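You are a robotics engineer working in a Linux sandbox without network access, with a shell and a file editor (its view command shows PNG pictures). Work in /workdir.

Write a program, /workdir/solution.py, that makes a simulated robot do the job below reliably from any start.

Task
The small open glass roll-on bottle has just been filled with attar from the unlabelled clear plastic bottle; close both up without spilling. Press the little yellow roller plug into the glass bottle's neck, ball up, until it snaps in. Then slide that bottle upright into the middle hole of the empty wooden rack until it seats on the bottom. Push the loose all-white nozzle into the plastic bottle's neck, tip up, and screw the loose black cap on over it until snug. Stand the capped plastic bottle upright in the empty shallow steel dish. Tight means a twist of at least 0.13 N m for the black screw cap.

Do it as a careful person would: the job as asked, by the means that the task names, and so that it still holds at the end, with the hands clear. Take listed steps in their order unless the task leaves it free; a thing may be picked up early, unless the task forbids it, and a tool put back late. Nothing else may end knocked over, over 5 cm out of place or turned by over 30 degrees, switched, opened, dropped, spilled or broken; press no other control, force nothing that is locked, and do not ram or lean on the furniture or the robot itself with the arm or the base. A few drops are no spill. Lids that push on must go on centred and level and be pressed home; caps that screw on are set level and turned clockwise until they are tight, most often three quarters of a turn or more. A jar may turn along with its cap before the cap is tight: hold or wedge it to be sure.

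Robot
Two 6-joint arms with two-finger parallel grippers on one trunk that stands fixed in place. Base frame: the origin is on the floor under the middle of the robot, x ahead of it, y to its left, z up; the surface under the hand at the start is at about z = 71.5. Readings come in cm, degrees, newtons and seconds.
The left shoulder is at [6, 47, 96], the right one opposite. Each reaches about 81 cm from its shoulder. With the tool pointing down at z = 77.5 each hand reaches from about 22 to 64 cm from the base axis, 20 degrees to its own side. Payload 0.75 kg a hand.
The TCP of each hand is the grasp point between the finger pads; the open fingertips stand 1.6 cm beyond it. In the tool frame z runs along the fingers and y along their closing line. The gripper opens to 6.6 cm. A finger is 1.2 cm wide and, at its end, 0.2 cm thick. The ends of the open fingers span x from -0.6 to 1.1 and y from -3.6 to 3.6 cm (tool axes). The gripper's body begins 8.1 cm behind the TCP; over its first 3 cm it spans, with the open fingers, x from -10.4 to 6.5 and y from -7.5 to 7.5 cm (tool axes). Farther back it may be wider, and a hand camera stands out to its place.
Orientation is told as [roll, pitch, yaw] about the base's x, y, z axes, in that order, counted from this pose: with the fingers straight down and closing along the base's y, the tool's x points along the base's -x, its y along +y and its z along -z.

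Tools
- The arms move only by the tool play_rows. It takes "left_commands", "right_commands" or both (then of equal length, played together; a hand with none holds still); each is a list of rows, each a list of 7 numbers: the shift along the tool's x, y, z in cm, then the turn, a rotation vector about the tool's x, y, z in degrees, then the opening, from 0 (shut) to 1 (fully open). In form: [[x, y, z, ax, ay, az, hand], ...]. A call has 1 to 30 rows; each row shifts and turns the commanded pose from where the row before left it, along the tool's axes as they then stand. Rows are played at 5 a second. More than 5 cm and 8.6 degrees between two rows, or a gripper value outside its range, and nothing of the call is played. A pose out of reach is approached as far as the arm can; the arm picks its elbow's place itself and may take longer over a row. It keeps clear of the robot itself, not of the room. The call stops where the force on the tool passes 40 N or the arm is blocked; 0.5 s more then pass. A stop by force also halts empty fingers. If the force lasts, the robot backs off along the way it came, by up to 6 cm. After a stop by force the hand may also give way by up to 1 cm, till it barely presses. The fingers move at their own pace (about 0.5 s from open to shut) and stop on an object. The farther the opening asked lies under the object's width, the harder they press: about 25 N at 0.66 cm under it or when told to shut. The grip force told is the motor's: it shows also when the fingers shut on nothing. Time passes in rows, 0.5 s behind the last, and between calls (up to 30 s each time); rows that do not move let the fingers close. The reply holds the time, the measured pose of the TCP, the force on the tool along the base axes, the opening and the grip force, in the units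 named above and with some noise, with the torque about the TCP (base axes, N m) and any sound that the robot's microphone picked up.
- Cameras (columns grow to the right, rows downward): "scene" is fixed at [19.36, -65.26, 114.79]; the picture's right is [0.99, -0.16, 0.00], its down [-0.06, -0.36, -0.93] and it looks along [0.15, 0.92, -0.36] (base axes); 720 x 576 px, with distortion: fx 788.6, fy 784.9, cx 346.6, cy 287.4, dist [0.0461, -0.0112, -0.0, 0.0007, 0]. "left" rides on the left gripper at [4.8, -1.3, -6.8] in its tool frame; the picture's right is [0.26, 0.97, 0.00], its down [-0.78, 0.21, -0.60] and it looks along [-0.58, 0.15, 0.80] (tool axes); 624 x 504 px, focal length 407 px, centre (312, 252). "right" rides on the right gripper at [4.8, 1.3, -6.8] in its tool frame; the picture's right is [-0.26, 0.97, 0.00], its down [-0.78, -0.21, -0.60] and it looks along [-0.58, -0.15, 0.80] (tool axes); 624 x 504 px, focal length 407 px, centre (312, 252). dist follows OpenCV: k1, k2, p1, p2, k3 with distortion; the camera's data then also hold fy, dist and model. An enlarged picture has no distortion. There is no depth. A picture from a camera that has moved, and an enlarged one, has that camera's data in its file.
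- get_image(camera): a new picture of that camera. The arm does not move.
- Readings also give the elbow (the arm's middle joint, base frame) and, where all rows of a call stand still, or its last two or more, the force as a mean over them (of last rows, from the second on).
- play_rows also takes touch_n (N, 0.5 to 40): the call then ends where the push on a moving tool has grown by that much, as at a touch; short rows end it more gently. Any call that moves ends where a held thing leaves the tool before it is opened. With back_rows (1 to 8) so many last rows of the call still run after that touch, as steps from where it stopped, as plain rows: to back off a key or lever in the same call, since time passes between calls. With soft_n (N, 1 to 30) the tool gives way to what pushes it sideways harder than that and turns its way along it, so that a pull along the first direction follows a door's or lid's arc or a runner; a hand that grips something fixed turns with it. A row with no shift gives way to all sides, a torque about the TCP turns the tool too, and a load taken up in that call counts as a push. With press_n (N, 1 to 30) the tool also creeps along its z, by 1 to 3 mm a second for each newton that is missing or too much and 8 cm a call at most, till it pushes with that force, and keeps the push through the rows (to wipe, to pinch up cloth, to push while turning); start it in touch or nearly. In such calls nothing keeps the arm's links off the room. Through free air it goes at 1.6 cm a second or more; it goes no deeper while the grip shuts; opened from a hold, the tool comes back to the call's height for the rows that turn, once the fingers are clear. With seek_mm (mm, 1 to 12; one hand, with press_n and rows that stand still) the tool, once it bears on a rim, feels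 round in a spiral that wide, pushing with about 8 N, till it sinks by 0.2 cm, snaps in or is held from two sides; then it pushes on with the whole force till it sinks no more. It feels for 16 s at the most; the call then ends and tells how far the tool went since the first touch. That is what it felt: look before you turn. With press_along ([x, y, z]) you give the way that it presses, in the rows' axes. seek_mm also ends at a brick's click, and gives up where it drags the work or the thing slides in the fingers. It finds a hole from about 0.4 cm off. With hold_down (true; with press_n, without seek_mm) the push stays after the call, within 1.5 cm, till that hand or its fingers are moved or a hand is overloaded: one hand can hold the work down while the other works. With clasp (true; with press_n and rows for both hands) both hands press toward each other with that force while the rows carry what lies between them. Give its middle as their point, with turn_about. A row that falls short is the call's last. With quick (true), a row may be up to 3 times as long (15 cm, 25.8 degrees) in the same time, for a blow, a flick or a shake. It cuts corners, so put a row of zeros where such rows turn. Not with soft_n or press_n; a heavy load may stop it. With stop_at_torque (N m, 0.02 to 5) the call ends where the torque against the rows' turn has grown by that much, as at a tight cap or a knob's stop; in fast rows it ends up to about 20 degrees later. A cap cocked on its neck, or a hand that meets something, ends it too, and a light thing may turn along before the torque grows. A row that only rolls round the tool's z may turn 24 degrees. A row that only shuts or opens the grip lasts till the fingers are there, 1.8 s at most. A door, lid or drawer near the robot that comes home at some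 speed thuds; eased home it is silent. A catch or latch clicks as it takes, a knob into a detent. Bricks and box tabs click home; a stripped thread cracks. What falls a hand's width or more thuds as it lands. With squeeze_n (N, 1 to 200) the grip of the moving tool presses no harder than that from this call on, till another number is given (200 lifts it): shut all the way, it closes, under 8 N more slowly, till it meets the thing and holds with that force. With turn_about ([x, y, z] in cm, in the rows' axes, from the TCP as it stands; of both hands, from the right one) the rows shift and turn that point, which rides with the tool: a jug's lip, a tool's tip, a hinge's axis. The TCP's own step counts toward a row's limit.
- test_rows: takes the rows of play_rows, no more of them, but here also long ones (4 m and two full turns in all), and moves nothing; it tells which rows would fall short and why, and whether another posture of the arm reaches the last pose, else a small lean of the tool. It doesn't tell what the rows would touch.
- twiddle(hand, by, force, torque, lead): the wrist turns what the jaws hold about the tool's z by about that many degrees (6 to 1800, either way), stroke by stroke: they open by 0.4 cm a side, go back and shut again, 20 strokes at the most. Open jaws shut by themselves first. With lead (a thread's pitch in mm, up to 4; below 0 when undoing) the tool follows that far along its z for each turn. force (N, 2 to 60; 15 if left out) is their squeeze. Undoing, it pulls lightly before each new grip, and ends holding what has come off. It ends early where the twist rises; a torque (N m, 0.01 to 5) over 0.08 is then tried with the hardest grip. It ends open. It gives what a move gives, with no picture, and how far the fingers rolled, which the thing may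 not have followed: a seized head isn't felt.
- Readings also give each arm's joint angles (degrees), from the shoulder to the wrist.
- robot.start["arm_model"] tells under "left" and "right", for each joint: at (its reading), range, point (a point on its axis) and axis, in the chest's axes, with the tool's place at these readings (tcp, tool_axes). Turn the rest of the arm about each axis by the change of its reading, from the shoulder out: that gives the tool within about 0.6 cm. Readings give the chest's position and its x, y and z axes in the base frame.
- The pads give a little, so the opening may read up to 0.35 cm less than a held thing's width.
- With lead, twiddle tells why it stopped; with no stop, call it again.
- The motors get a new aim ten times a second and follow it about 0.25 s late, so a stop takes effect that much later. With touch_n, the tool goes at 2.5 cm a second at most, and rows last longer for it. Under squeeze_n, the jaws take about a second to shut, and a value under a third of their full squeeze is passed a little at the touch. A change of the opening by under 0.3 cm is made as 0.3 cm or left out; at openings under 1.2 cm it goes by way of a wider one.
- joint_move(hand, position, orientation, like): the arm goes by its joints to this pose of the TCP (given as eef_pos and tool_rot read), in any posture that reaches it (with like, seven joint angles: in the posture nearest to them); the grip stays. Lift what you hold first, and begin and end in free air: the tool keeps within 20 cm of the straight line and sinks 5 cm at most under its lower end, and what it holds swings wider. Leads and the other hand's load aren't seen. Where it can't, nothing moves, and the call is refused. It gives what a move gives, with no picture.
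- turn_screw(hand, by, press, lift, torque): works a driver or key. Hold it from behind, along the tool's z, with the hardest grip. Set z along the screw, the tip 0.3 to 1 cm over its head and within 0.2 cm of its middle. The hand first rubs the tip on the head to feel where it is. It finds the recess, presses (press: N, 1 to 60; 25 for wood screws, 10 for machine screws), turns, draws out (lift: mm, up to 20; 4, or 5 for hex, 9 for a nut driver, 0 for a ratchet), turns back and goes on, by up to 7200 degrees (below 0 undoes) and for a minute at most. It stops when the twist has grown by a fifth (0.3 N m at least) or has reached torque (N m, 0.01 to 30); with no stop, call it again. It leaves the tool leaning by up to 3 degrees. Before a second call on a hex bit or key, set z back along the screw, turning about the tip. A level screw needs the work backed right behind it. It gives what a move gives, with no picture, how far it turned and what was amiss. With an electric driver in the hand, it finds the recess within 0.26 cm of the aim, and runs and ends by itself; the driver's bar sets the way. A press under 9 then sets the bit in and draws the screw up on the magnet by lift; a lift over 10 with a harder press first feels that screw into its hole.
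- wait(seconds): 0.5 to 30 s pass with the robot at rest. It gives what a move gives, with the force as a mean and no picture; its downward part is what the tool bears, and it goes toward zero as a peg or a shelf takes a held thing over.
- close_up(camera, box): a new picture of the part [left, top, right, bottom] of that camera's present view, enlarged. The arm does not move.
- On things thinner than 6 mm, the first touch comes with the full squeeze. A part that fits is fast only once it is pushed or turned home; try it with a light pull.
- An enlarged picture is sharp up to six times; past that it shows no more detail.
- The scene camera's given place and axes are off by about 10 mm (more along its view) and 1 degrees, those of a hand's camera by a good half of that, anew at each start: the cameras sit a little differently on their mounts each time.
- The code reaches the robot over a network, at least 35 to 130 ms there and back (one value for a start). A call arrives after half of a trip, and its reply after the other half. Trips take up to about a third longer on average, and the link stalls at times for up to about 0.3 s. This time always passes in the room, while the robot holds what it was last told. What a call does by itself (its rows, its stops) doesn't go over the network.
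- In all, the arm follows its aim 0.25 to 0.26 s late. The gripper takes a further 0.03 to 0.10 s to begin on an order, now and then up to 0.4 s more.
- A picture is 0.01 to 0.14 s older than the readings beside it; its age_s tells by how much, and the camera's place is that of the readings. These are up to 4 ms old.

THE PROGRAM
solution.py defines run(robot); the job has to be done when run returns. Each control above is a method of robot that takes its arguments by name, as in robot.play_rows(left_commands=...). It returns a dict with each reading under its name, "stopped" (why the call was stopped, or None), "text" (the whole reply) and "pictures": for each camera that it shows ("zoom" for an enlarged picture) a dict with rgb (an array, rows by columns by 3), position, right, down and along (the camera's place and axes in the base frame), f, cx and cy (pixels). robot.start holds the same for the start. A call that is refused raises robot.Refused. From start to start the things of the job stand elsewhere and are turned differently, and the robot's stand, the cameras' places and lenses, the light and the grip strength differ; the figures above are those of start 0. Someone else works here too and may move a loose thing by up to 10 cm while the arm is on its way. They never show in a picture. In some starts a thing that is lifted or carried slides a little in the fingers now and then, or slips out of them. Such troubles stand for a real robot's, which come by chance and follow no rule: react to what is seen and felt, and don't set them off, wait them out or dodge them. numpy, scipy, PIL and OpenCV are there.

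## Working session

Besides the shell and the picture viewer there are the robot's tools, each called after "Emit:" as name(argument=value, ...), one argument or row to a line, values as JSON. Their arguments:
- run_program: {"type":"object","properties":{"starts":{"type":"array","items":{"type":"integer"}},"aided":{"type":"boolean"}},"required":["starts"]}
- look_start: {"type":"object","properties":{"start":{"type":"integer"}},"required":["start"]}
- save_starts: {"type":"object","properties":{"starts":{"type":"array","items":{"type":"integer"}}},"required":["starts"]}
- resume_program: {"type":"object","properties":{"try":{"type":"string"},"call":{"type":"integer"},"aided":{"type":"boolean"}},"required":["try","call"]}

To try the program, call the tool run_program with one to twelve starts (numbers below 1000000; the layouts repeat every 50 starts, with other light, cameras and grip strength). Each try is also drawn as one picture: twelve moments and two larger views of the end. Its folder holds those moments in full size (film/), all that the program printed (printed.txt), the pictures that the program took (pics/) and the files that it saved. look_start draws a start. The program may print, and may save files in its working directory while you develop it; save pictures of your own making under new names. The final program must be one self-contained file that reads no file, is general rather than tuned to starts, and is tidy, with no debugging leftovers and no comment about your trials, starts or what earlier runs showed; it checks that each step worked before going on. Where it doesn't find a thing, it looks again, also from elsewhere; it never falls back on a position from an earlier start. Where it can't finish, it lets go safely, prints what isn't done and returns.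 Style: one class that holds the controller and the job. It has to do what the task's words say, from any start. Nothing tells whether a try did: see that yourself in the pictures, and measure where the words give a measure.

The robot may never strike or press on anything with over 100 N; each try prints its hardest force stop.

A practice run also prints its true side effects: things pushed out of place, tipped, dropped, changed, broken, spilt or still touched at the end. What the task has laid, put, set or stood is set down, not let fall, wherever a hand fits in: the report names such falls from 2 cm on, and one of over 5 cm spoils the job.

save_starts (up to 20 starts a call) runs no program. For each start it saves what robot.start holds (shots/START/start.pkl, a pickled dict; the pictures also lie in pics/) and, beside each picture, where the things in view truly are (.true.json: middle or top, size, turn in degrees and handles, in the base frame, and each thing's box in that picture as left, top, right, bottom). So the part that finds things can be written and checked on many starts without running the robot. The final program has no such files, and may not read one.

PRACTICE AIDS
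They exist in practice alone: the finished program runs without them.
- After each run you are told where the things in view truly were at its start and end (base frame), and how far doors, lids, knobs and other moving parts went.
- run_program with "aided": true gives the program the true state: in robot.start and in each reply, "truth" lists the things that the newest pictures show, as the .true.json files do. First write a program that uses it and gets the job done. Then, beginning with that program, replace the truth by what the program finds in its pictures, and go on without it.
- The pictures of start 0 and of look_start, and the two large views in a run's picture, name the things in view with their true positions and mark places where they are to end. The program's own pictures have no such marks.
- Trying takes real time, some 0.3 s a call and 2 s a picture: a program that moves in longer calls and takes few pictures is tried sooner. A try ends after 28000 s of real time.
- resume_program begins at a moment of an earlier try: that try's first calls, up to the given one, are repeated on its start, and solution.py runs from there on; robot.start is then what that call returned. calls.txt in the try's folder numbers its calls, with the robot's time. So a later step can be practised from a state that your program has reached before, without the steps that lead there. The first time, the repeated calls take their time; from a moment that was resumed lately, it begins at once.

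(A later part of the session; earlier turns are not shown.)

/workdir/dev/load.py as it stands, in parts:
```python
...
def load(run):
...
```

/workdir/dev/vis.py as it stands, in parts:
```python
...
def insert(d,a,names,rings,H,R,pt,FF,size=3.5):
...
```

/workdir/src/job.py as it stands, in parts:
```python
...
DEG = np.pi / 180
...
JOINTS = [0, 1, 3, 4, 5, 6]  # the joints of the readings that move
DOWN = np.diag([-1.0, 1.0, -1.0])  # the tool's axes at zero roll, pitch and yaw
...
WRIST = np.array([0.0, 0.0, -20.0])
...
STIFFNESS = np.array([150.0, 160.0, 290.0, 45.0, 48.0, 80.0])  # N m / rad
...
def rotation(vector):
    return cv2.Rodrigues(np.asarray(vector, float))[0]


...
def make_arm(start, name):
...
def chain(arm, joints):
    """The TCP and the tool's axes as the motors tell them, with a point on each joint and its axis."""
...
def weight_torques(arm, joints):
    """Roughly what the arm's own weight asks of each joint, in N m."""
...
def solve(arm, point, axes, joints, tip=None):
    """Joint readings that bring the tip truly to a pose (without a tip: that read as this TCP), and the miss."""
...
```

```bash
cd /workdir; cat > dev/t26.py <<'E'
# joint trace with commanded joints reconstructed from rows
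import pickle,sys,numpy as np
sys.path.insert(0,'/workdir/src')
from job import *
np.set_printoptions(precision=2,suppress=True,linewidth=200)
run,a,b,armn=sys.argv[1],int(sys.argv[2]),int(sys.argv[3]),sys.argv[4]
D=pickle.load(open('/workdir/runs/%s/log.pkl'%run,'rb'))
arm=make_arm(D['start'],armn)
p=A=None;q=arm.zero.copy();qc=q.copy();last=None
for i in range(0,b):
    n,kw,r=D['log'][i]
    if r is None or armn+'_eef_pos' not in r: continue
    Am=Rotation.from_euler('xyz',r[armn+'_tool_rot'],degrees=True).as_matrix()@DOWN
    g=np.array(r[armn+'_joint angles'])[JOINTS]*DEG
    q=solve(arm,np.array(r[armn+'_eef_pos']),Am,g)[0]
    if n=='joint_move' and kw['hand']==armn:
        p=np.array(kw['position']);A=Rotation.from_euler('xyz',kw['orientation'],degrees=True).as_matrix()@DOWN
    rows=kw.get(armn+'_commands')
    if rows and p is not None:
        for row in rows:
            p=p+A@np.array(row[:3]);A=A@rotation(np.array(row[3:6])*DEG)
    if p is not None and i>=a:
        qc=solve(arm,p,A,q)[0]
        print(i+1,n[:5],len(rows or []),'q',q/DEG,'dq',(q-last)/DEG,'cmd-q',(qc-q)/DEG,r[armn+'_wrist_force'])
    last=q
E
python3 dev/t26.py 056_start371 264 293 right
```

```text
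265 play_ 0 q [ 12.34 -23.56 128.87   2.24  71.32  11.77] dq [-0.   -0.01 -0.02 -0.    0.02  0.  ] cmd-q [-0.03 -0.75 -0.2   0.14 -0.11  0.03] [2.0, 1.3, -0.2]
266 joint 0 q [ 12.34 -23.56 128.87   2.24  71.32  11.77] dq [0. 0. 0. 0. 0. 0.] cmd-q [-0.03 -0.75 -0.2   0.14 -0.11  0.03] [1.4, 0.6, -0.7]
267 play_ 11 q [ 52.    25.23  93.7    2.46  59.75 -16.28] dq [ 39.67  48.79 -35.17   0.23 -11.57 -28.05] cmd-q [ 0.55 -0.16 -0.92  0.03  0.23  0.24] [-11.1, -15.2, -1.0]
268 joint 0 q [ 52.03  25.33  93.47   2.43  59.98 -16.23] dq [ 0.02  0.1  -0.24 -0.04  0.23  0.05] cmd-q [-0.02 -1.4  -0.11  0.04 -0.23 -0.05] [-0.7, -2.1, -2.8]
269 play_ 1 q [ 52.04  25.32  93.46   2.43  60.   -16.22] dq [ 0.02 -0.01 -0.01 -0.    0.02  0.02] cmd-q [-0.04 -1.39 -0.1   0.04 -0.25 -0.07] [3.7, 4.6, -0.8]
270 wait 0 q [ 52.    25.34  93.43   2.54  60.04 -16.31] dq [-0.04  0.02 -0.02  0.11  0.04 -0.1 ] cmd-q [ 0.   -1.41 -0.08 -0.07 -0.29  0.03] [2.6, 5.7, -0.3]
272 play_ 6 q [ 52.88  35.53  96.18   2.74  46.92 -15.64] dq [  0.88  10.19   2.74   0.2  -13.12   0.68] cmd-q [-0.22 -0.42  0.4   0.26 -0.56 -0.05] [4.5, 3.1, 5.1]
273 wait 0 q [ 52.88  35.52  96.26   2.74  46.84 -15.64] dq [ 0.   -0.    0.08  0.   -0.08 -0.  ] cmd-q [-0.22 -0.42  0.32  0.25 -0.48 -0.05] [4.4, 3.0, 5.0]
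275 play_ 2 q [ 52.62  37.72  96.46   2.87  44.45 -16.07] dq [-0.26  2.2   0.21  0.12 -2.39 -0.43] cmd-q [-0.3  -0.42  0.34  0.19 -0.59 -0.18] [3.1, 5.8, 4.9]
276 play_ 2 q [ 52.52  38.89  96.54   2.99  43.42 -16.09] dq [-0.1   1.17  0.08  0.12 -1.03 -0.03] cmd-q [-0.09 -0.65  0.11 -0.21 -0.59  0.4 ] [-3.9, -4.0, 5.5]
277 play_ 1 q [ 52.48  38.89  96.54   3.42  42.78 -16.47] dq [-0.04  0.   -0.    0.43 -0.64 -0.37] cmd-q [-0.05 -0.99  0.11 -0.14 -0.32  0.09] [-0.4, 0.8, 2.9]
278 play_ 1 q [ 52.46  38.62  96.58   2.97  42.91 -15.96] dq [-0.03 -0.27  0.04 -0.45  0.13  0.51] cmd-q [-0.05 -2.56  0.07 -0.19  0.19  0.1 ] [8.9, 13.7, -8.7]
279 play_ 1 q [ 52.44  38.66  96.99   3.44  42.87 -16.33] dq [-0.02  0.04  0.41  0.47 -0.05 -0.37] cmd-q [-0.05 -0.3  -0.34 -0.01  0.3  -0.27] [-1.2, -1.5, 2.6]
280 play_ 1 q [ 52.45  38.63  97.09   3.43  42.48 -16.42] dq [ 0.02 -0.03  0.1  -0.01 -0.38 -0.09] cmd-q [-0.09 -0.76 -0.3  -0.03 -0.27 -0.34] [-2.3, -2.7, 3.6]
281 play_ 1 q [ 52.44  38.43  97.02   3.05  42.28 -16.75] dq [-0.01 -0.2  -0.07 -0.38 -0.21 -0.33] cmd-q [-0.08 -2.43 -0.13 -0.06 -0.2   0.11] [8.4, 10.8, -8.0]
282 play_ 1 q [ 52.45  38.35  97.12   3.1   42.05 -16.29] dq [ 0.01 -0.08  0.1   0.05 -0.23  0.46] cmd-q [ 0.07 -0.05 -0.23 -0.11  0.56  0.33] [3.2, 3.6, 4.3]
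283 play_ 1 q [ 52.47  38.78  97.11   3.44  42.32 -16.41] dq [ 0.03  0.42 -0.01  0.34  0.27 -0.13] cmd-q [-0.03 -0.38 -0.19  0.13  0.37 -0.19] [-1.6, -0.7, 3.1]
284 play_ 1 q [ 52.46  38.5   97.15   3.2   42.42 -16.54] dq [-0.02 -0.28  0.04 -0.24  0.1  -0.13] cmd-q [-0.02 -2.45 -0.23 -0.14  0.21  0.03] [6.8, 8.7, -8.2]
285 play_ 1 q [ 52.45  38.48  97.26   3.12  42.51 -16.49] dq [-0.01 -0.02  0.11 -0.08  0.1   0.05] cmd-q [-0.06 -1.34 -0.13  0.1   0.09 -0.02] [7.8, 9.6, -2.3]
286 play_ 1 q [ 52.44  38.46  97.39   3.58  42.38 -16.55] dq [-0.01 -0.02  0.13  0.46 -0.14 -0.06] cmd-q [-0.05 -1.32 -0.27  0.02 -0.33  0.04] [4.9, 5.4, -2.7]
287 play_ 1 q [ 52.47  38.43  97.53   3.31  41.49 -16.35] dq [ 0.03 -0.03  0.13 -0.27 -0.89  0.2 ] cmd-q [-0.08 -1.3  -0.33 -0.18  0.12 -0.17] [7.6, 10.5, -3.0]
288 play_ 1 q [ 52.45  38.42  97.73   3.29  41.41 -16.45] dq [-0.02 -0.02  0.2  -0.02 -0.08 -0.11] cmd-q [-0.05 -1.34 -0.22 -0.    0.27  0.13] [7.5, 10.0, -2.2]
289 play_ 1 q [ 52.41  38.25  97.77   3.78  41.41 -16.46] dq [-0.04 -0.17  0.04  0.49  0.   -0.01] cmd-q [-0.01 -2.46 -0.24 -0.2   0.27  0.14] [6.0, 9.6, -9.2]
290 play_ 1 q [ 52.39  38.24  98.27   3.79  41.33 -16.59] dq [-0.01 -0.01  0.51  0.02 -0.08 -0.13] cmd-q [-0.06 -1.35 -0.52 -0.27  0.27  0.16] [8.0, 10.9, -3.1]
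291 play_ 1 q [ 52.35  38.21  98.49   3.72  41.34 -16.59] dq [-0.05 -0.03  0.22 -0.07  0.    0.  ] cmd-q [-0.02 -1.33 -0.24 -0.18  0.19  0.02] [6.2, 11.0, -2.6]
292 play_ 10 q [ 52.32  23.85  96.11   2.9   58.49 -15.84] dq [ -0.03 -14.36  -2.38  -0.82  17.15   0.75] cmd-q [-0.21 -2.23 -0.99  0.13  0.41 -0.17] [-1.7, -2.4, -9.6]
293 play_ 1 q [ 52.31  23.79  96.04   2.9   58.61 -15.85] dq [-0.01 -0.06 -0.06 -0.    0.12 -0.  ] cmd-q [-0.2  -2.17 -0.93  0.13  0.29 -0.17] [-2.7, -2.2, -8.7]
```

```bash
cd /workdir; ls runs | sed 's/_start.*//' | sort | uniq -c | awk '{printf "%s:%s ", $2,$1}'; echo; grep -h -o "TROUBLE.*" runs/0{48,49,54,55,56}_*/o.txt | cut -c1-110 | sort | uniq -c | sort -rn | head -40; echo; grep -l "left the tool" runs/*/o.txt | while read f; do echo $f $(grep -A1 "left the tool" $f | grep -o "TROUBLE.*" | cut -c1-80 | head -2); done
```

```text
004:1 005:2 006:1 007:1 008:1 009:1 010:1 011:1 012:2 013:1 014:1 015:2 016:2 017:2 018:2 019:2 020:1 021:1 022:1 023:1 024:1 025:1 026:1 027:1 028:12 029:2 030:3 031:1 032:1 033:1 034:1 035:1 036:1 037:6 038:8 039:8 040:1 041:8 042:1 043:1 044:1 045:1 046:1 047:1 048:8 049:1 050:1 051:1 052:1 053:1 054:10 055:10 056:12 
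      5 TROUBLE survey the plastic bottle isn't to be seen survey:852
      5 TROUBLE survey the glass bottle isn't to be seen survey:852
      5 TROUBLE fit_nozzle the plastic bottle can't be brought to a place that suits bring:1147 < fit_nozzle:1324
      4 TROUBLE plug_glass the plug can't be stood up stand_up:1167 < ready:1285 < plug_glass:1293
      2 TROUBLE survey the pictures don't agree on where the arms are learn_errors:892 < survey:844
      2 TROUBLE screw_cap the cap can't be stood up stand_up:1172 < ready:1296 < screw_cap:1333
      1 TROUBLE screw_cap the right hand doesn't get into position approach:1044 < pick:1062 < screw_cap:1348
      1 TROUBLE screw_cap the cap wasn't gripped properly take:1076 < regrip:1267 < screw_cap:1340
      1 TROUBLE screw_cap the cap isn't where it was measure:910 < regrip:1263 < enter:1202 < screw_cap:1336
      1 TROUBLE screw_cap the cap can't be brought to a place that suits bring:1147 < ready:1300 < screw_cap:1333
      1 TROUBLE rack_glass the glass bottle doesn't go into the rack rack_glass:1314
      1 TROUBLE plug_glass the plug wasn't gripped properly take:1075 < pick:1061 < press_in:1231 < plug_glass:1307
      1 TROUBLE plug_glass the plug isn't where it was measure:905 < regrip:1252 < enter:1196 < press_in:1223 < plug_g
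      1 TROUBLE plug_glass the glass bottle isn't where it was measure:909 < enter:1197 < press_in:1233 < plug_glass:1
      1 TROUBLE fit_nozzle the plastic bottle slipped from the fingers check_hold:1099 < move:714 < travel:784 < haul:
      1 TROUBLE fit_nozzle the plastic bottle slipped from the fingers check_hold:1093 < move:714 < travel:784 < haul:
      1 TROUBLE fit_nozzle the plastic bottle slipped from the fingers check_hold:1089 < move:715 < travel:781 < haul:
      1 TROUBLE fit_nozzle the nozzle isn't where it was measure:905 < regrip:1252 < press_in:1235 < fit_nozzle:1315
      1 TROUBLE dish_plastic the plastic bottle doesn't come down set_down:1135 < dish_plastic:1383
      1 TROUBLE dish_plastic the left hand can't reach [28.0, 42.0, 96.0] move:708 < travel:784 < park:793 < inspect:9
      1 TROUBLE dish_plastic the dish isn't where it was measure:909 < inspect:919 < fetch:1187 < dish_plastic:1370

runs/029_start0/o.txt
runs/039_start203/o.txt TROUBLE plug_glass the left hand was stopped on its way move:653 < travel:710 <
runs/040_start203/o.txt
runs/041_start208/o.txt TROUBLE plug_glass the left hand was stopped on its way move:648 < enter:1044 <
runs/041_start215/o.txt TROUBLE fit_nozzle the right hand was stopped on its way move:648 < travel:711 <
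runs/041_start216/o.txt
runs/041_start224/o.txt
runs/046_start208/o.txt TROUBLE plug_glass the plug slipped from the fingers check_hold:1087 < move:715
runs/048_start295/o.txt TROUBLE fit_nozzle the plastic bottle slipped from the fingers check_hold:1089 <
runs/055_start363/o.txt TROUBLE fit_nozzle the plastic bottle slipped from the fingers check_hold:1093 <
runs/056_start384/o.txt TROUBLE fit_nozzle the plastic bottle slipped from the fingers check_hold:1099 <
```

```bash
cd /workdir; cat > dev/t27.py <<'E'
# lag from the force reading: (cmd-q) - tau/K
import pickle,sys,numpy as np
sys.path.insert(0,'/workdir/src')
from job import *
np.set_printoptions(precision=2,suppress=True,linewidth=200)
def trace(run,armn):
    D=pickle.load(open('/workdir/runs/%s/log.pkl'%run,'rb'))
    arm=make_arm(D['start'],armn)
    p=A=None;q=arm.zero.copy();out=[]
    for i,(n,kw,r) in enumerate(D['log']):
        if r is None or armn+'_eef_pos' not in r: continue
        Am=Rotation.from_euler('xyz',r[armn+'_tool_rot'],degrees=True).as_matrix()@DOWN
        g=np.array(r[armn+'_joint angles'])[JOINTS]*DEG
        last=q;q=solve(arm,np.array(r[armn+'_eef_pos']),Am,g)[0]
        if n=='joint_move' and kw['hand']==armn:
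            p=np.array(kw['position']);A=Rotation.from_euler('xyz',kw['orientation'],degrees=True).as_matrix()@DOWN
        rows=kw.get(armn+'_commands')
        if rows and p is not None:
            for row in rows:
                p=p+A@np.array(row[:3]);A=A@rotation(np.array(row[3:6])*DEG)
        if r['stopped'] or 'out of reach' in r['text']: p=None
        if p is None: continue
        qc=solve(arm,p,A,q)[0]
        tcp,ax,pts,sp=chain(arm,q)
        F=np.array(r[armn+'_wrist_force']);M=np.array(r[armn+'_moment'])
        w=tcp+ax@WRIST
        tau=np.r_[(np.cross(sp[:3],w-pts[:3])@F)/100, sp[3:]@M]
        tau2=(np.cross(sp,tcp-pts)@F)/100+sp@M
        out.append(dict(i=i+1,n=n,rows=len(rows or []),own=bool(rows) or kw.get('hand')==armn,q=q,dq=q-last,e=qc-q,tau=-tau,tau2=-tau2,g=weight_torques(arm,q),F=F,M=M))
    return out
if __name__=='__main__':
    run,a,b,armn=sys.argv[1],int(sys.argv[2]),int(sys.argv[3]),sys.argv[4]
    for o in trace(run,armn):
        if a<=o['i']<=b: print(o['i'],o['n'][:4],o['rows'],'dq',o['dq']/DEG,'tau',o['tau'],'lag',(o['e']-o['tau']/STIFFNESS)/DEG)
E
python3 dev/t27.py 056_start371 264 293 right
```

```text
264 play 0 dq [ 0.01  0.04 -0.03 -0.   -0.01  0.01] tau [ 0.06 -0.39  0.1  -0.02  0.02 -0.01] lag [-0.05 -0.61 -0.24  0.16 -0.12  0.04]
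265 play 0 dq [-0.   -0.01 -0.02 -0.    0.02  0.  ] tau [-0.19 -0.54  0.12  0.01 -0.   -0.02] lag [ 0.05 -0.56 -0.23  0.12 -0.11  0.05]
266 join 0 dq [0. 0. 0. 0. 0. 0.] tau [-0.06 -0.49 -0.08 -0.01  0.03  0.  ] lag [-0.   -0.57 -0.19  0.15 -0.15  0.03]
267 play 11 dq [ 39.67  48.79 -35.17   0.23 -11.57 -28.05] tau [ 0.27  1.46 -2.99  0.05  0.46  0.03] lag [ 0.44 -0.68 -0.33 -0.03 -0.31  0.22]
268 join 0 dq [ 0.02  0.1  -0.24 -0.04  0.23  0.05] tau [ 0.33 -1.03 -1.04 -0.02  0.38 -0.02] lag [-0.15 -1.03  0.09  0.06 -0.68 -0.04]
269 play 1 dq [ 0.02 -0.01 -0.01 -0.    0.02  0.02] tau [ 0.04 -0.96  0.64  0.08 -0.29  0.03] lag [-0.06 -1.05 -0.23 -0.07  0.09 -0.09]
270 wait 0 dq [-0.04  0.02 -0.02  0.11  0.04 -0.1 ] tau [-0.65 -0.75  0.8   0.08 -0.26  0.  ] lag [ 0.25 -1.14 -0.24 -0.18  0.02  0.03]
272 play 6 dq [  0.88  10.19   2.74   0.2  -13.12   0.68] tau [ 0.77  2.22  2.18  0.09 -0.46  0.08] lag [-0.51 -1.22 -0.03  0.14 -0.01 -0.1 ]
273 wait 0 dq [ 0.   -0.    0.08  0.   -0.08 -0.  ] tau [ 0.76  2.18  2.13  0.13 -0.4   0.13] lag [-0.51 -1.2  -0.1   0.09  0.   -0.14]
275 play 2 dq [-0.26  2.2   0.21  0.12 -2.39 -0.43] tau [-0.47  2.24  2.41  0.09 -0.42  0.02] lag [-0.12 -1.22 -0.13  0.07 -0.08 -0.19]
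276 play 2 dq [-0.1   1.17  0.08  0.12 -1.03 -0.03] tau [-0.29  2.35 -0.03  0.04 -0.47  0.06] lag [ 0.02 -1.49  0.11 -0.27 -0.03  0.35]
277 play 1 dq [-0.04  0.   -0.    0.43 -0.64 -0.37] tau [-0.36  1.3   0.69  0.05 -0.3   0.02] lag [ 0.09 -1.45 -0.03 -0.2   0.04  0.08]
278 play 1 dq [-0.03 -0.27  0.04 -0.45  0.13  0.51] tau [-0.57 -3.62  1.62 -0.07 -0.25 -0.05] lag [ 0.17 -1.26 -0.25 -0.09  0.49  0.14]
279 play 1 dq [-0.02  0.04  0.41  0.47 -0.05 -0.37] tau [-0.02  1.12  0.13 -0.06  0.3  -0.05] lag [-0.05 -0.7  -0.36  0.07 -0.05 -0.23]
280 play 1 dq [ 0.02 -0.03  0.1  -0.01 -0.38 -0.09] tau [-0.08  1.53 -0.01  0.07 -0.33  0.01] lag [-0.06 -1.31 -0.3  -0.12  0.13 -0.35]
281 play 1 dq [-0.01 -0.2  -0.07 -0.38 -0.21 -0.33] tau [ 0.03 -3.34  1.24 -0.09 -0.47 -0.04] lag [-0.09 -1.24 -0.37  0.06  0.37  0.14]
282 play 1 dq [ 0.01 -0.08  0.1   0.05 -0.23  0.46] tau [ 0.15  1.98  1.93 -0.05  0.14 -0.02] lag [ 0.01 -0.76 -0.61 -0.05  0.39  0.34]
283 play 1 dq [ 0.03  0.42 -0.01  0.34  0.27 -0.13] tau [-0.37  1.35  0.32  0.08  0.4   0.07] lag [ 0.11 -0.86 -0.25  0.03 -0.11 -0.24]
284 play 1 dq [-0.02 -0.28  0.04 -0.24  0.1  -0.13] tau [ 0.04 -3.45  0.65 -0.1   0.34 -0.09] lag [-0.03 -1.21 -0.35 -0.01 -0.19  0.09]
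285 play 1 dq [-0.01 -0.02  0.11 -0.08  0.1   0.05] tau [ 0.15 -0.81  2.17  0.06 -0.39  0.04] lag [-0.12 -1.05 -0.56  0.02  0.56 -0.05]
286 play 1 dq [-0.01 -0.02  0.13  0.46 -0.14 -0.06] tau [ 0.26 -1.07  1.    0.14 -0.46  0.12] lag [-0.15 -0.94 -0.46 -0.16  0.22 -0.05]
287 play 1 dq [ 0.03 -0.03  0.13 -0.27 -0.89  0.2 ] tau [-0.16 -1.1   2.16 -0.05 -0.39 -0.03] lag [-0.02 -0.9  -0.76 -0.12  0.58 -0.15]
288 play 1 dq [-0.02 -0.02  0.2  -0.02 -0.08 -0.11] tau [-0.07 -0.75  2.24  0.05 -0.32  0.05] lag [-0.03 -1.08 -0.66 -0.06  0.66  0.1 ]
289 play 1 dq [-0.04 -0.17  0.04  0.49  0.   -0.01] tau [-0.49 -3.87  0.51  0.11  0.34  0.08] lag [ 0.18 -1.07 -0.34 -0.34 -0.13  0.09]
290 play 1 dq [-0.01 -0.01  0.51  0.02 -0.08 -0.13] tau [-0.14 -1.11  2.3   0.03 -0.48 -0.  ] lag [-0.01 -0.95 -0.98 -0.3   0.84  0.16]
291 play 1 dq [-0.05 -0.03  0.22 -0.07  0.    0.  ] tau [-0.79 -0.9   2.19  0.04 -0.37  0.02] lag [ 0.28 -1.01 -0.67 -0.24  0.63  0.01]
292 play 10 dq [ -0.03 -14.36  -2.38  -0.82  17.15   0.75] tau [ 0.05 -3.89 -2.93 -0.13  0.43 -0.03] lag [-0.23 -0.84 -0.41  0.29 -0.1  -0.14]
293 play 1 dq [-0.01 -0.06 -0.06 -0.    0.12 -0.  ] tau [-0.34 -3.45 -2.77  0.03  0.42  0.04] lag [-0.07 -0.94 -0.38  0.1  -0.21 -0.19]
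```

Emit:
run_program(
  starts=[438,440,443,444,448,449,401,402,405,407,410,413],
  aided=true,
)

```text
start 438: the program ran to its end; ended at 510 s after 400 calls; force stops 0; side effects: none; picture: runs/057_start438/film.png
truly, at the start (base frame, cm): roller plug middle [38.0, 16.0, 72.3], turned -90.0 degrees; roll-on bottle middle [28.2, 13.7, 74.8], turned -39.0 degrees; third rack hole top [48.0, 16.0, 72.3], turned -90.0 degrees; plain plastic bottle middle [27.5, 2.4, 76.1], turned -100.0 degrees; steel drip dish middle [44.5, -1.0, 72.4], turned -90.0 degrees; black screw cap middle [33.0, -6.0, 72.8], turned -90.0 degrees; felt pen middle [51.4, 31.1, 71.9], turned 8.0 degrees; white nozzle middle [33.0, 20.0, 72.6], turned -90.0 degrees; bottle rack middle [48.0, 16.0, 73.0], turned -90.0 degrees; syringe middle [58.5, 32.2, 72.4], turned -96.0 degrees; syringe plunger middle [58.4, 30.4, 72.4], slid to -0.0 (shut 0.0, open 5.8); tester card middle [53.0, -9.0, 71.5], turned -95.0 degrees; gold cap middle [52.5, 56.0, 73.0], turned -90.0 degrees; small glass beaker middle [54.0, -23.0, 74.4], turned -90.0 degrees; gold cap middle [55.0, 55.2, 73.0], turned -90.0 degrees; steel cap dish middle [52.5, 56.0, 72.3], turned -90.0 degrees
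truly, at the end (base frame, cm): roller plug middle [47.9, 16.1, 78.9], turned -68.0 degrees; roll-on bottle middle [47.9, 16.1, 75.6], turned -22.0 degrees; third rack hole top [48.0, 16.0, 72.3], turned -90.0 degrees; plain plastic bottle middle [44.4, -1.4, 76.5], turned 70.0 degrees; steel drip dish middle [44.5, -1.0, 72.4], turned -90.0 degrees; tester card middle [31.0, -45.0, 71.5], turned -90.0 degrees; kitchen scale tare button middle [49.9, -56.0, 73.4], slid to -0.0 (shut 0.0, open 0.2); felt pen middle [51.4, 31.1, 71.9], turned 8.0 degrees; sponge middle [56.0, -34.5, 72.8]; small glass beaker middle [54.0, -23.0, 74.4], turned -90.0 degrees; kitchen scale middle [58.5, -50.5, 72.4], turned -90.0 degrees; syringe middle [58.5, 32.2, 72.4], turned -96.0 degrees; syringe plunger middle [58.4, 30.4, 72.4], slid to -0.0 (shut 0.0, open 5.8); bottle rack middle [48.0, 16.0, 73.0], turned -90.0 degrees
truly, parts that move: syringe plunger slides from 0 (shut) to 58 (open) mm: -0 at the start, -0 to -0 on the way, -0 at the end; kitchen scale tare button slides from 0 (shut) to 2 (open) mm: -0 at the start, -0 to -0 on the way, -0 at the end

start 440: the program ran to its end; ended at 547 s after 429 calls; force stops 0; side effects: none; picture: runs/057_start440/film.png
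truly, at the start (base frame, cm): roller plug middle [33.0, 6.0, 72.3], turned -90.0 degrees; roll-on bottle middle [28.7, 1.4, 74.8], turned -141.0 degrees; third rack hole top [43.0, 6.0, 72.3], turned -90.0 degrees; plain plastic bottle middle [23.4, -5.4, 76.1], turned -155.0 degrees; steel drip dish middle [39.5, -11.0, 72.4], turned -90.0 degrees; black screw cap middle [28.0, -16.0, 72.8], turned -90.0 degrees; white nozzle middle [28.0, 10.0, 72.6], turned -90.0 degrees; tester card middle [48.0, -19.0, 71.5], turned -95.0 degrees; bottle rack middle [43.0, 6.0, 73.0], turned -90.0 degrees; small glass beaker middle [49.0, -33.0, 74.4], turned -90.0 degrees; felt pen middle [46.4, 21.1, 71.9], turned 8.0 degrees; small steel funnel middle [59.0, -28.5, 73.5], turned -90.0 degrees; syringe plunger middle [53.4, 20.4, 72.4], slid to -0.0 (shut 0.0, open 5.8); syringe middle [53.5, 22.2, 72.4], turned -96.0 degrees
truly, at the end (base frame, cm): roller plug middle [43.0, 6.0, 78.9], turned -151.0 degrees; roll-on bottle middle [43.0, 6.0, 75.6], turned 119.0 degrees; third rack hole top [43.0, 6.0, 72.3], turned -90.0 degrees; plain plastic bottle middle [39.4, -11.2, 76.5], turned -44.0 degrees; steel drip dish middle [39.5, -11.0, 72.4], turned -90.0 degrees; tester card middle [26.0, -55.0, 71.5], turned -90.0 degrees; small glass beaker middle [49.0, -33.0, 74.4], turned -90.0 degrees; sponge middle [51.0, -44.5, 72.8]; black screw cap middle [39.4, -11.2, 81.2], turned 171.0 degrees; kitchen scale tare button middle [44.9, -66.0, 73.4], slid to -0.0 (shut 0.0, open 0.2); felt pen middle [46.4, 21.1, 71.9], turned 8.0 degrees; kitchen scale middle [53.5, -60.5, 72.4], turned -90.0 degrees; tester card middle [48.0, -19.0, 71.5], turned -95.0 degrees; syringe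 middle [53.5, 22.2, 72.4], turned -96.0 degrees; small steel funnel middle [59.0, -28.5, 73.5], turned -90.0 degrees; syringe plunger middle [53.4, 20.4, 72.4], slid to -0.0 (shut 0.0, open 5.8)
truly, parts that move: syringe plunger slides from 0 (shut) to 58 (open) mm: -0 at the start, -0 to -0 on the way, -0 at the end; kitchen scale tare button slides from 0 (shut) to 2 (open) mm: -0 at the start, -0 to -0 on the way, -0 at the end

start 443: the program ran to its end; ended at 518 s after 426 calls; force stops 0; side effects: none; picture: runs/057_start443/film.png
truly, at the start (base frame, cm): roller plug middle [38.0, 11.0, 72.3], turned -90.0 degrees; roll-on bottle middle [25.5, 5.6, 74.8], turned 156.0 degrees; third rack hole top [48.0, 11.0, 72.3], turned -90.0 degrees; plain plastic bottle middle [25.2, -4.1, 76.1], turned -94.0 degrees; steel drip dish middle [44.5, -6.0, 72.4], turned -90.0 degrees; white nozzle middle [33.0, 15.0, 72.6], turned -90.0 degrees; black screw cap middle [33.0, -11.0, 72.8], turned -90.0 degrees; bottle rack middle [48.0, 11.0, 73.0], turned -90.0 degrees; felt pen middle [51.4, 26.1, 71.9], turned 8.0 degrees; syringe plunger middle [58.4, 25.3, 72.4], slid to -0.0 (shut 0.0, open 5.8); tester card middle [53.0, -14.0, 71.5], turned -95.0 degrees; syringe middle [58.6, 27.2, 72.4], turned -96.0 degrees
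truly, at the end (base frame, cm): roller plug middle [47.8, 11.1, 78.9], turned 171.0 degrees; roll-on bottle middle [47.8, 11.1, 75.6], turned 30.0 degrees; third rack hole top [47.9, 11.0, 72.3], turned -90.0 degrees; plain plastic bottle middle [44.7, -6.1, 76.5], turned 153.0 degrees; steel drip dish middle [44.5, -6.0, 72.4], turned -90.0 degrees; tester card middle [31.0, -50.0, 71.5], turned -90.0 degrees; sponge middle [56.0, -39.5, 72.8]; small glass beaker middle [54.0, -28.0, 74.4], turned -90.0 degrees; kitchen scale tare button middle [49.9, -61.0, 73.4], slid to -0.0 (shut 0.0, open 0.2); felt pen middle [51.4, 26.1, 71.9], turned 8.0 degrees; kitchen scale middle [58.5, -55.5, 72.4], turned -90.0 degrees; syringe middle [58.6, 27.2, 72.4], turned -96.0 degrees; black screw cap middle [44.7, -6.1, 81.2], turned 159.0 degrees; syringe plunger middle [58.4, 25.3, 72.4], slid to -0.0 (shut 0.0, open 5.8); bottle rack middle [47.9, 11.0, 73.0], turned -90.0 degrees
truly, parts that move: syringe plunger slides from 0 (shut) to 58 (open) mm: -0 at the start, -0 to -0 on the way, -0 at the end; kitchen scale tare button slides from 0 (shut) to 2 (open) mm: -0 at the start, -0 to -0 on the way, -0 at the end

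start 444: the program ran to its end; ended at 553 s after 449 calls; force stops 0; side effects: none; picture: runs/057_start444/film.png
truly, at the start (base frame, cm): roller plug middle [38.0, 11.0, 72.3], turned -90.0 degrees; roll-on bottle middle [33.2, 7.2, 74.8], turned 44.0 degrees; third rack hole top [48.0, 11.0, 72.3], turned -90.0 degrees; plain plastic bottle middle [24.8, -10.9, 76.1], turned 79.0 degrees; steel drip dish middle [44.5, -6.0, 72.4], turned -90.0 degrees; white nozzle middle [33.0, 15.0, 72.6], turned -90.0 degrees; bottle rack middle [48.0, 11.0, 73.0], turned -90.0 degrees; black screw cap middle [33.0, -11.0, 72.8], turned -90.0 degrees; felt pen middle [51.4, 26.1, 71.9], turned 8.0 degrees; tester card middle [53.0, -14.0, 71.5], turned -95.0 degrees; small glass beaker middle [54.0, -28.0, 74.4], turned -90.0 degrees; syringe plunger middle [58.4, 25.4, 72.4], slid to -0.0 (shut 0.0, open 5.8); syringe middle [58.5, 27.2, 72.4], turned -96.0 degrees
truly, at the end (base frame, cm): roller plug middle [48.0, 11.0, 78.9], turned 8.0 degrees; roll-on bottle middle [48.0, 11.0, 75.6], turned 75.0 degrees; third rack hole top [48.0, 11.0, 72.3], turned -90.0 degrees; plain plastic bottle middle [44.6, -6.2, 76.5], turned -36.0 degrees; steel drip dish middle [44.5, -6.0, 72.4], turned -90.0 degrees; tester card middle [31.0, -50.0, 71.5], turned -90.0 degrees; sponge middle [56.0, -39.5, 72.8]; small glass beaker middle [54.0, -28.0, 74.4], turned -90.0 degrees; kitchen scale tare button middle [49.9, -61.0, 73.4], slid to -0.0 (shut 0.0, open 0.2); felt pen middle [51.4, 26.1, 71.9], turned 8.0 degrees; kitchen scale middle [58.5, -55.5, 72.4], turned -90.0 degrees; black screw cap middle [44.6, -6.2, 81.2], turned 162.0 degrees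; syringe middle [58.5, 27.2, 72.4], turned -96.0 degrees; syringe plunger middle [58.4, 25.4, 72.4], slid to -0.0 (shut 0.0, open 5.8); bottle rack middle [48.0, 11.0, 73.0], turned -90.0 degrees
truly, parts that move: syringe plunger slides from 0 (shut) to 58 (open) mm: -0 at the start, -0 to -0 on the way, -0 at the end; kitchen scale tare button slides from 0 (shut) to 2 (open) mm: -0 at the start, -0 to -0 on the way, -0 at the end

start 448: the program ran to its end; ended at 676 s after 561 calls; force stops 0; side effects: none; picture: runs/057_start448/film.png
truly, at the start (base frame, cm): roller plug middle [38.0, 16.0, 72.3], turned -90.0 degrees; roll-on bottle middle [28.9, 5.9, 74.8], turned 3.0 degrees; third rack hole top [48.0, 16.0, 72.3], turned -90.0 degrees; plain plastic bottle middle [23.6, -1.9, 76.1], turned -132.0 degrees; steel drip dish middle [44.5, -1.0, 72.4], turned -90.0 degrees; black screw cap middle [33.0, -6.0, 72.8], turned -90.0 degrees; white nozzle middle [33.0, 20.0, 72.6], turned -90.0 degrees; bottle rack middle [48.0, 16.0, 73.0], turned -90.0 degrees; felt pen middle [51.4, 31.1, 71.9], turned 8.0 degrees; syringe plunger middle [58.4, 30.3, 72.4], slid to -0.0 (shut 0.0, open 5.8); syringe middle [58.6, 32.2, 72.4], turned -96.0 degrees; tester card middle [53.0, -9.0, 71.5], turned -95.0 degrees
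truly, at the end (base frame, cm): roller plug middle [48.1, 16.0, 78.9], turned -68.0 degrees; roll-on bottle middle [48.1, 16.0, 75.6], turned 42.0 degrees; third rack hole top [48.0, 16.0, 72.3], turned -90.0 degrees; plain plastic bottle middle [44.7, -1.1, 76.5], turned 7.0 degrees; steel drip dish middle [44.5, -1.0, 72.4], turned -90.0 degrees; tester card middle [31.0, -45.0, 71.5], turned -90.0 degrees; kitchen scale tare button middle [49.9, -56.0, 73.4], slid to -0.0 (shut 0.0, open 0.2); gold cap middle [50.0, 55.2, 73.0], turned -90.0 degrees; felt pen middle [51.4, 31.1, 71.9], turned 8.0 degrees; gold cap middle [51.0, 58.1, 73.0], turned -90.0 degrees; gold cap middle [52.5, 56.0, 73.0], turned -90.0 degrees; sponge middle [56.0, -34.5, 72.8]; steel cap dish middle [52.5, 56.0, 72.3], turned -90.0 degrees; gold cap middle [55.0, 55.2, 73.0], turned -90.0 degrees; gold cap middle [54.0, 58.1, 73.0], turned -90.0 degrees; small glass beaker middle [54.0, -23.0, 74.4], turned -90.0 degrees
truly, parts that move: syringe plunger slides from 0 (shut) to 58 (open) mm: -0 at the start, -0 to -0 on the way, -0 at the end; kitchen scale tare button slides from 0 (shut) to 2 (open) mm: -0 at the start, -0 to -0 on the way, -0 at the end
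Trouble: the plastic bottle slipped from the fingers.

start 449: the program ran to its end; ended at 507 s after 417 calls; force stops 0; side effects: none; picture: runs/057_start449/film.png
truly, at the start (base frame, cm): roller plug middle [33.0, 16.0, 72.3], turned -90.0 degrees; roll-on bottle middle [33.9, 12.8, 74.8], turned 144.0 degrees; third rack hole top [43.0, 16.0, 72.3], turned -90.0 degrees; plain plastic bottle middle [32.3, -12.1, 76.1], turned 92.0 degrees; steel drip dish middle [39.5, -1.0, 72.4], turned -90.0 degrees; white nozzle middle [28.0, 20.0, 72.6], turned -90.0 degrees; bottle rack middle [43.0, 16.0, 73.0], turned -90.0 degrees; black screw cap middle [28.0, -6.0, 72.8], turned -90.0 degrees; felt pen middle [46.4, 31.1, 71.9], turned 8.0 degrees; syringe plunger middle [53.4, 30.4, 72.4], slid to -0.0 (shut 0.0, open 5.8); syringe middle [53.6, 32.2, 72.4], turned -96.0 degrees; tester card middle [48.0, -9.0, 71.5], turned -95.0 degrees; small glass beaker middle [49.0, -23.0, 74.4], turned -90.0 degrees; gold cap middle [45.0, 55.2, 73.0], turned -90.0 degrees
truly, at the end (base frame, cm): roller plug middle [42.9, 16.0, 78.9], turned -39.0 degrees; roll-on bottle middle [42.9, 16.0, 75.6], turned 171.0 degrees; third rack hole top [43.0, 16.0, 72.3], turned -90.0 degrees; plain plastic bottle middle [39.7, -1.0, 76.5], turned -33.0 degrees; steel drip dish middle [39.5, -1.0, 72.4], turned -90.0 degrees; tester card middle [26.0, -45.0, 71.5], turned -90.0 degrees; kitchen scale tare button middle [44.9, -56.0, 73.4], slid to -0.0 (shut 0.0, open 0.2); felt pen middle [46.4, 31.1, 71.9], turned 8.0 degrees; sponge middle [51.0, -34.5, 72.8]; kitchen scale middle [53.5, -50.5, 72.4], turned -90.0 degrees; small glass beaker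 middle [49.0, -23.0, 74.4], turned -90.0 degrees; syringe middle [53.6, 32.2, 72.4], turned -96.0 degrees; syringe plunger middle [53.4, 30.4, 72.4], slid to -0.0 (shut 0.0, open 5.8); bottle rack middle [43.0, 16.0, 73.0], turned -90.0 degrees
truly, parts that move: syringe plunger slides from 0 (shut) to 58 (open) mm: -0 at the start, -0 to -0 on the way, -0 at the end; kitchen scale tare button slides from 0 (shut) to 2 (open) mm: -0 at the start, -0 to -0 on the way, -0 at the end

start 401: the program ran to its end; ended at 558 s after 446 calls; force stops 0; side effects: none; picture: runs/057_start401/film.png
truly, at the start (base frame, cm): roller plug middle [43.0, 6.0, 72.3], turned -90.0 degrees; roll-on bottle middle [30.8, 6.5, 74.8], turned 54.0 degrees; third rack hole top [53.0, 6.0, 72.3], turned -90.0 degrees; plain plastic bottle middle [32.1, -10.5, 76.1], turned 99.0 degrees; steel drip dish middle [49.2, -13.9, 72.4], turned -8.0 degrees; black screw cap middle [38.0, -16.0, 72.8], turned -90.0 degrees; white nozzle middle [38.0, 10.0, 72.6], turned -90.0 degrees; tester card middle [58.0, -19.0, 71.5], turned -95.0 degrees; bottle rack middle [53.0, 6.0, 73.0], turned -90.0 degrees; small glass beaker middle [59.0, -33.0, 74.4], turned -90.0 degrees; felt pen middle [56.4, 21.1, 71.9], turned 8.0 degrees
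truly, at the end (base frame, cm): roller plug middle [53.0, 6.2, 78.9], turned -69.0 degrees; roll-on bottle middle [53.0, 6.2, 75.6], turned 86.0 degrees; third rack hole top [53.0, 6.1, 72.3], turned -90.0 degrees; plain plastic bottle middle [49.1, -14.1, 76.5], turned -119.0 degrees; steel drip dish middle [49.2, -13.9, 72.4], turned -8.0 degrees; tester card middle [36.0, -55.0, 71.5], turned -90.0 degrees; black screw cap middle [49.1, -14.1, 81.2], turned 97.0 degrees; small glass beaker middle [59.0, -33.0, 74.4], turned -90.0 degrees; sponge middle [61.0, -44.5, 72.8]; kitchen scale tare button middle [54.9, -66.0, 73.4], slid to -0.0 (shut 0.0, open 0.2); felt pen middle [56.4, 21.1, 71.9], turned 8.0 degrees
truly, parts that move: syringe plunger slides from 0 (shut) to 58 (open) mm: -0 at the start, -0 to -0 on the way, -0 at the end; kitchen scale tare button slides from 0 (shut) to 2 (open) mm: -0 at the start, -0 to -0 on the way, -0 at the end

start 402: the program ran to its end; ended at 493 s after 407 calls; force stops 0; side effects: none; picture: runs/057_start402/film.png
truly, at the start (base frame, cm): roller plug middle [38.0, 11.0, 72.3], turned -90.0 degrees; roll-on bottle middle [31.4, 4.3, 74.8], turned -174.0 degrees; third rack hole top [48.0, 11.0, 72.3], turned -90.0 degrees; plain plastic bottle middle [28.3, -2.3, 76.1], turned 171.0 degrees; steel drip dish middle [44.1, -6.0, 72.4], turned 89.0 degrees; black screw cap middle [33.0, -11.0, 72.8], turned -90.0 degrees; tester card middle [53.0, -14.0, 71.5], turned -95.0 degrees; white nozzle middle [33.0, 15.0, 72.6], turned -90.0 degrees; small glass beaker middle [54.0, -28.0, 74.4], turned -90.0 degrees; bottle rack middle [48.0, 11.0, 73.0], turned -90.0 degrees; felt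 pen middle [51.4, 26.1, 71.9], turned 8.0 degrees; small steel funnel middle [64.0, -23.5, 73.5], turned -90.0 degrees; syringe plunger middle [58.4, 25.3, 72.4], slid to -0.0 (shut 0.0, open 5.8); syringe middle [58.6, 27.2, 72.4], turned -96.0 degrees; sponge middle [56.0, -39.5, 72.8]; atomiser button middle [74.0, -29.0, 81.3], slid to -0.0 (shut 0.0, open 0.6)
truly, at the end (base frame, cm): roller plug middle [47.9, 11.2, 78.9], turned 172.0 degrees; roll-on bottle middle [47.9, 11.2, 75.6], turned 99.0 degrees; third rack hole top [48.0, 11.0, 72.3], turned -90.0 degrees; plain plastic bottle middle [44.0, -6.1, 76.5], turned -84.0 degrees; steel drip dish middle [44.1, -6.0, 72.4], turned 89.0 degrees; tester card middle [31.0, -50.0, 71.5], turned -90.0 degrees; sponge middle [56.0, -39.5, 72.8]; small glass beaker middle [54.0, -28.0, 74.4], turned -90.0 degrees; kitchen scale tare button middle [49.9, -61.0, 73.4], slid to -0.0 (shut 0.0, open 0.2); felt pen middle [51.4, 26.1, 71.9], turned 8.0 degrees; kitchen scale middle [58.5, -55.5, 72.4], turned -90.0 degrees; black screw cap middle [44.0, -6.1, 81.2], turned 56.0 degrees; syringe middle [58.6, 27.2, 72.4], turned -96.0 degrees; syringe plunger middle [58.4, 25.3, 72.4], slid to -0.0 (shut 0.0, open 5.8); tester card middle [53.0, -14.0, 71.5], turned -95.0 degrees; bottle rack middle [48.0, 11.0, 73.0], turned -90.0 degrees
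truly, parts that move: syringe plunger slides from 0 (shut) to 58 (open) mm: -0 at the start, -0 to -0 on the way, -0 at the end; atomiser button slides from 0 (shut) to 6 (open) mm: -0 at the start, -0 to -0 on the way, -0 at the end; kitchen scale tare button slides from 0 (shut) to 2 (open) mm: -0 at the start, -0 to -0 on the way, -0 at the end

start 405: the program ran to its end; ended at 512 s after 421 calls; force stops 0; side effects: none; picture: runs/057_start405/film.png
truly, at the start (base frame, cm): roller plug middle [38.0, 11.0, 72.3], turned -90.0 degrees; roll-on bottle middle [34.5, 5.8, 74.8], turned -84.0 degrees; third rack hole top [48.0, 11.0, 72.3], turned -90.0 degrees; plain plastic bottle middle [41.1, -15.8, 76.1], turned -41.0 degrees; steel drip dish middle [44.5, -6.0, 72.4], turned -90.0 degrees; white nozzle middle [33.0, 15.0, 72.6], turned -90.0 degrees; bottle rack middle [48.0, 11.0, 73.0], turned -90.0 degrees; black screw cap middle [33.0, -11.0, 72.8], turned -90.0 degrees; felt pen middle [51.4, 26.1, 71.9], turned 8.0 degrees; syringe plunger middle [58.4, 25.3, 72.4], slid to -0.0 (shut 0.0, open 5.8); syringe middle [58.6, 27.2, 72.4], turned -96.0 degrees; tester card middle [53.0, -14.0, 71.5], turned -95.0 degrees
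truly, at the end (base frame, cm): roller plug middle [47.9, 11.1, 78.9], turned -22.0 degrees; roll-on bottle middle [47.9, 11.1, 75.6], turned -56.0 degrees; third rack hole top [48.0, 11.0, 72.3], turned -90.0 degrees; plain plastic bottle middle [44.4, -5.9, 76.5], turned -156.0 degrees; steel drip dish middle [44.5, -6.0, 72.4], turned -90.0 degrees; tester card middle [31.0, -50.0, 71.5], turned -90.0 degrees; sponge middle [56.0, -39.5, 72.8]; small glass beaker middle [54.0, -28.0, 74.4], turned -90.0 degrees; kitchen scale tare button middle [49.9, -61.0, 73.4], slid to -0.0 (shut 0.0, open 0.2); felt pen middle [51.4, 26.1, 71.9], turned 8.0 degrees; kitchen scale middle [58.5, -55.5, 72.4], turned -90.0 degrees; black screw cap middle [44.4, -5.9, 81.2], turned 177.0 degrees; syringe middle [58.6, 27.2, 72.4], turned -96.0 degrees; syringe plunger middle [58.4, 25.3, 72.4], slid to -0.0 (shut 0.0, open 5.8); bottle rack middle [48.0, 11.0, 73.0], turned -90.0 degrees
truly, parts that move: syringe plunger slides from 0 (shut) to 58 (open) mm: -0 at the start, -0 to -0 on the way, -0 at the end; kitchen scale tare button slides from 0 (shut) to 2 (open) mm: -0 at the start, -0 to -0 on the way, -0 at the end

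start 407: the program ran to its end; ended at 552 s after 464 calls; force stops 0; side effects: none; picture: runs/057_start407/film.png
truly, at the start (base frame, cm): roller plug middle [38.0, 11.0, 72.3], turned -90.0 degrees; roll-on bottle middle [40.8, 2.6, 74.8], turned 118.0 degrees; third rack hole top [48.0, 11.0, 72.3], turned -90.0 degrees; plain plastic bottle middle [25.7, -9.4, 76.1], turned 89.0 degrees; steel drip dish middle [44.5, -6.0, 72.4], turned -90.0 degrees; black screw cap middle [33.0, -11.0, 72.8], turned -90.0 degrees; white nozzle middle [33.0, 15.0, 72.6], turned -90.0 degrees; bottle rack middle [48.0, 11.0, 73.0], turned -90.0 degrees; tester card middle [53.0, -14.0, 71.5], turned -95.0 degrees; felt pen middle [51.4, 26.1, 71.9], turned 8.0 degrees; small glass beaker middle [54.0, -28.0, 74.4], turned -90.0 degrees; syringe plunger middle [58.4, 25.3, 72.4], slid to -0.0 (shut 0.0, open 5.8); syringe middle [58.6, 27.2, 72.4], turned -96.0 degrees; small steel funnel middle [64.0, -23.5, 73.5], turned -90.0 degrees
truly, at the end (base frame, cm): roller plug middle [47.9, 11.1, 78.9], turned 157.0 degrees; roll-on bottle middle [47.9, 11.1, 75.6], turned 9.0 degrees; third rack hole top [48.0, 11.0, 72.3], turned -90.0 degrees; plain plastic bottle middle [44.5, -6.1, 76.5], turned -38.0 degrees; steel drip dish middle [44.5, -6.0, 72.4], turned -90.0 degrees; tester card middle [31.0, -50.0, 71.5], turned -90.0 degrees; sponge middle [56.0, -39.5, 72.8]; small glass beaker middle [54.0, -28.0, 74.4], turned -90.0 degrees; kitchen scale tare button middle [49.9, -61.0, 73.4], slid to -0.0 (shut 0.0, open 0.2); felt pen middle [51.4, 26.1, 71.9], turned 8.0 degrees; kitchen scale middle [58.5, -55.5, 72.4], turned -90.0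 degrees; black screw cap middle [44.5, -6.1, 81.2], turned 159.0 degrees; syringe middle [58.6, 27.2, 72.4], turned -96.0 degrees; syringe plunger middle [58.4, 25.3, 72.4], slid to -0.0 (shut 0.0, open 5.8); bottle rack middle [48.0, 11.0, 73.0], turned -90.0 degrees
truly, parts that move: syringe plunger slides from 0 (shut) to 58 (open) mm: -0 at the start, -0 to -0 on the way, -0 at the end; kitchen scale tare button slides from 0 (shut) to 2 (open) mm: -0 at the start, -0 to -0 on the way, -0 at the end

start 410: the program ran to its end; ended at 528 s after 420 calls; force stops 0; side effects: none; picture: runs/057_start410/film.png
truly, at the start (base frame, cm): roller plug middle [38.0, 16.0, 72.3], turned -90.0 degrees; roll-on bottle middle [33.2, 14.2, 74.8], turned 151.0 degrees; third rack hole top [48.0, 16.0, 72.3], turned -90.0 degrees; plain plastic bottle middle [26.3, -7.6, 76.1], turned 53.0 degrees; steel drip dish middle [44.5, -1.0, 72.4], turned -90.0 degrees; black screw cap middle [33.0, -6.0, 72.8], turned -90.0 degrees; tester card middle [53.0, -9.0, 71.5], turned -95.0 degrees; small glass beaker middle [54.0, -23.0, 74.4], turned -90.0 degrees; white nozzle middle [33.0, 20.0, 72.6], turned -90.0 degrees; bottle rack middle [48.0, 16.0, 73.0], turned -90.0 degrees; small steel funnel middle [64.0, -18.5, 73.5], turned -90.0 degrees; sponge middle [56.0, -34.5, 72.8]; felt pen middle [51.4, 31.1, 71.9], turned 8.0 degrees
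truly, at the end (base frame, cm): roller plug middle [47.8, 16.2, 78.9], turned 61.0 degrees; roll-on bottle middle [47.8, 16.2, 75.6], turned -173.0 degrees; third rack hole top [47.9, 16.0, 72.3], turned -90.0 degrees; plain plastic bottle middle [44.7, -1.1, 76.5], turned -49.0 degrees; steel drip dish middle [44.5, -1.0, 72.4], turned -90.0 degrees; tester card middle [31.0, -45.0, 71.5], turned -90.0 degrees; kitchen scale tare button middle [49.9, -56.0, 73.4], slid to -0.0 (shut 0.0, open 0.2); felt pen middle [51.4, 31.1, 71.9], turned 8.0 degrees; sponge middle [56.0, -34.5, 72.8]; small glass beaker middle [54.0, -23.0, 74.4], turned -90.0 degrees; kitchen scale middle [58.5, -50.5, 72.4], turned -90.0 degrees; syringe middle [58.5, 32.2, 72.4], turned -96.0 degrees; bottle rack middle [47.9, 16.0, 73.0], turned -90.0 degrees; syringe plunger middle [58.4, 30.4, 72.4], slid to -0.0 (shut 0.0, open 5.8)
truly, parts that move: syringe plunger slides from 0 (shut) to 58 (open) mm: -0 at the start, -0 to -0 on the way, -0 at the end; kitchen scale tare button slides from 0 (shut) to 2 (open) mm: -0 at the start, -0 to -0 on the way, -0 at the end

start 413: the program ran to its end; ended at 574 s after 468 calls; force stops 0; side effects: none; picture: runs/057_start413/film.png
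truly, at the start (base frame, cm): roller plug middle [38.0, 6.0, 72.3], turned -90.0 degrees; roll-on bottle middle [25.8, -4.0, 74.8], turned -179.0 degrees; third rack hole top [48.0, 6.0, 72.3], turned -90.0 degrees; plain plastic bottle middle [34.1, -6.8, 76.1], turned 1.0 degrees; steel drip dish middle [44.3, -16.3, 72.4], turned 175.0 degrees; white nozzle middle [33.0, 10.0, 72.6], turned -90.0 degrees; bottle rack middle [48.0, 6.0, 73.0], turned -90.0 degrees; felt pen middle [51.4, 21.1, 71.9], turned 8.0 degrees; black screw cap middle [33.0, -16.0, 72.8], turned -90.0 degrees; syringe plunger middle [58.4, 20.3, 72.4], slid to -0.0 (shut 0.0, open 5.8); syringe middle [58.6, 22.2, 72.4], turned -96.0 degrees; tester card middle [53.0, -19.0, 71.5], turned -95.0 degrees; small glass beaker middle [54.0, -33.0, 74.4], turned -90.0 degrees
truly, at the end (base frame, cm): roller plug middle [48.0, 6.2, 78.9], turned -72.0 degrees; roll-on bottle middle [48.0, 6.2, 75.6], turned -101.0 degrees; third rack hole top [48.0, 6.0, 72.3], turned -90.0 degrees; plain plastic bottle middle [44.1, -16.6, 76.5], turned -134.0 degrees; steel drip dish middle [44.3, -16.3, 72.4], turned 175.0 degrees; tester card middle [31.0, -55.0, 71.5], turned -90.0 degrees; gold cap middle [50.0, 45.2, 73.0], turned -90.0 degrees; black screw cap middle [44.1, -16.6, 81.2], turned 167.0 degrees; gold cap middle [51.0, 48.1, 73.0], turned -90.0 degrees; gold cap middle [52.5, 46.0, 73.0], turned -90.0 degrees; small glass beaker middle [54.0, -33.0, 74.4], turned -90.0 degrees; steel cap dish middle [52.5, 46.0, 72.3], turned -90.0 degrees; gold cap middle [54.0, 48.1, 73.0], turned -90.0 degrees; gold cap middle [55.0, 45.2, 73.0], turned -90.0 degrees; sponge middle [56.0, -44.5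, 72.8]; felt pen middle [51.4, 21.1, 71.9], turned 8.0 degrees
truly, parts that move: syringe plunger slides from 0 (shut) to 58 (open) mm: -0 at the start, -0 to -0 on the way, -0 at the end; kitchen scale tare button slides from 0 (shut) to 2 (open) mm: -0 at the start, -0 to -0 on the way, -0 at the end
```

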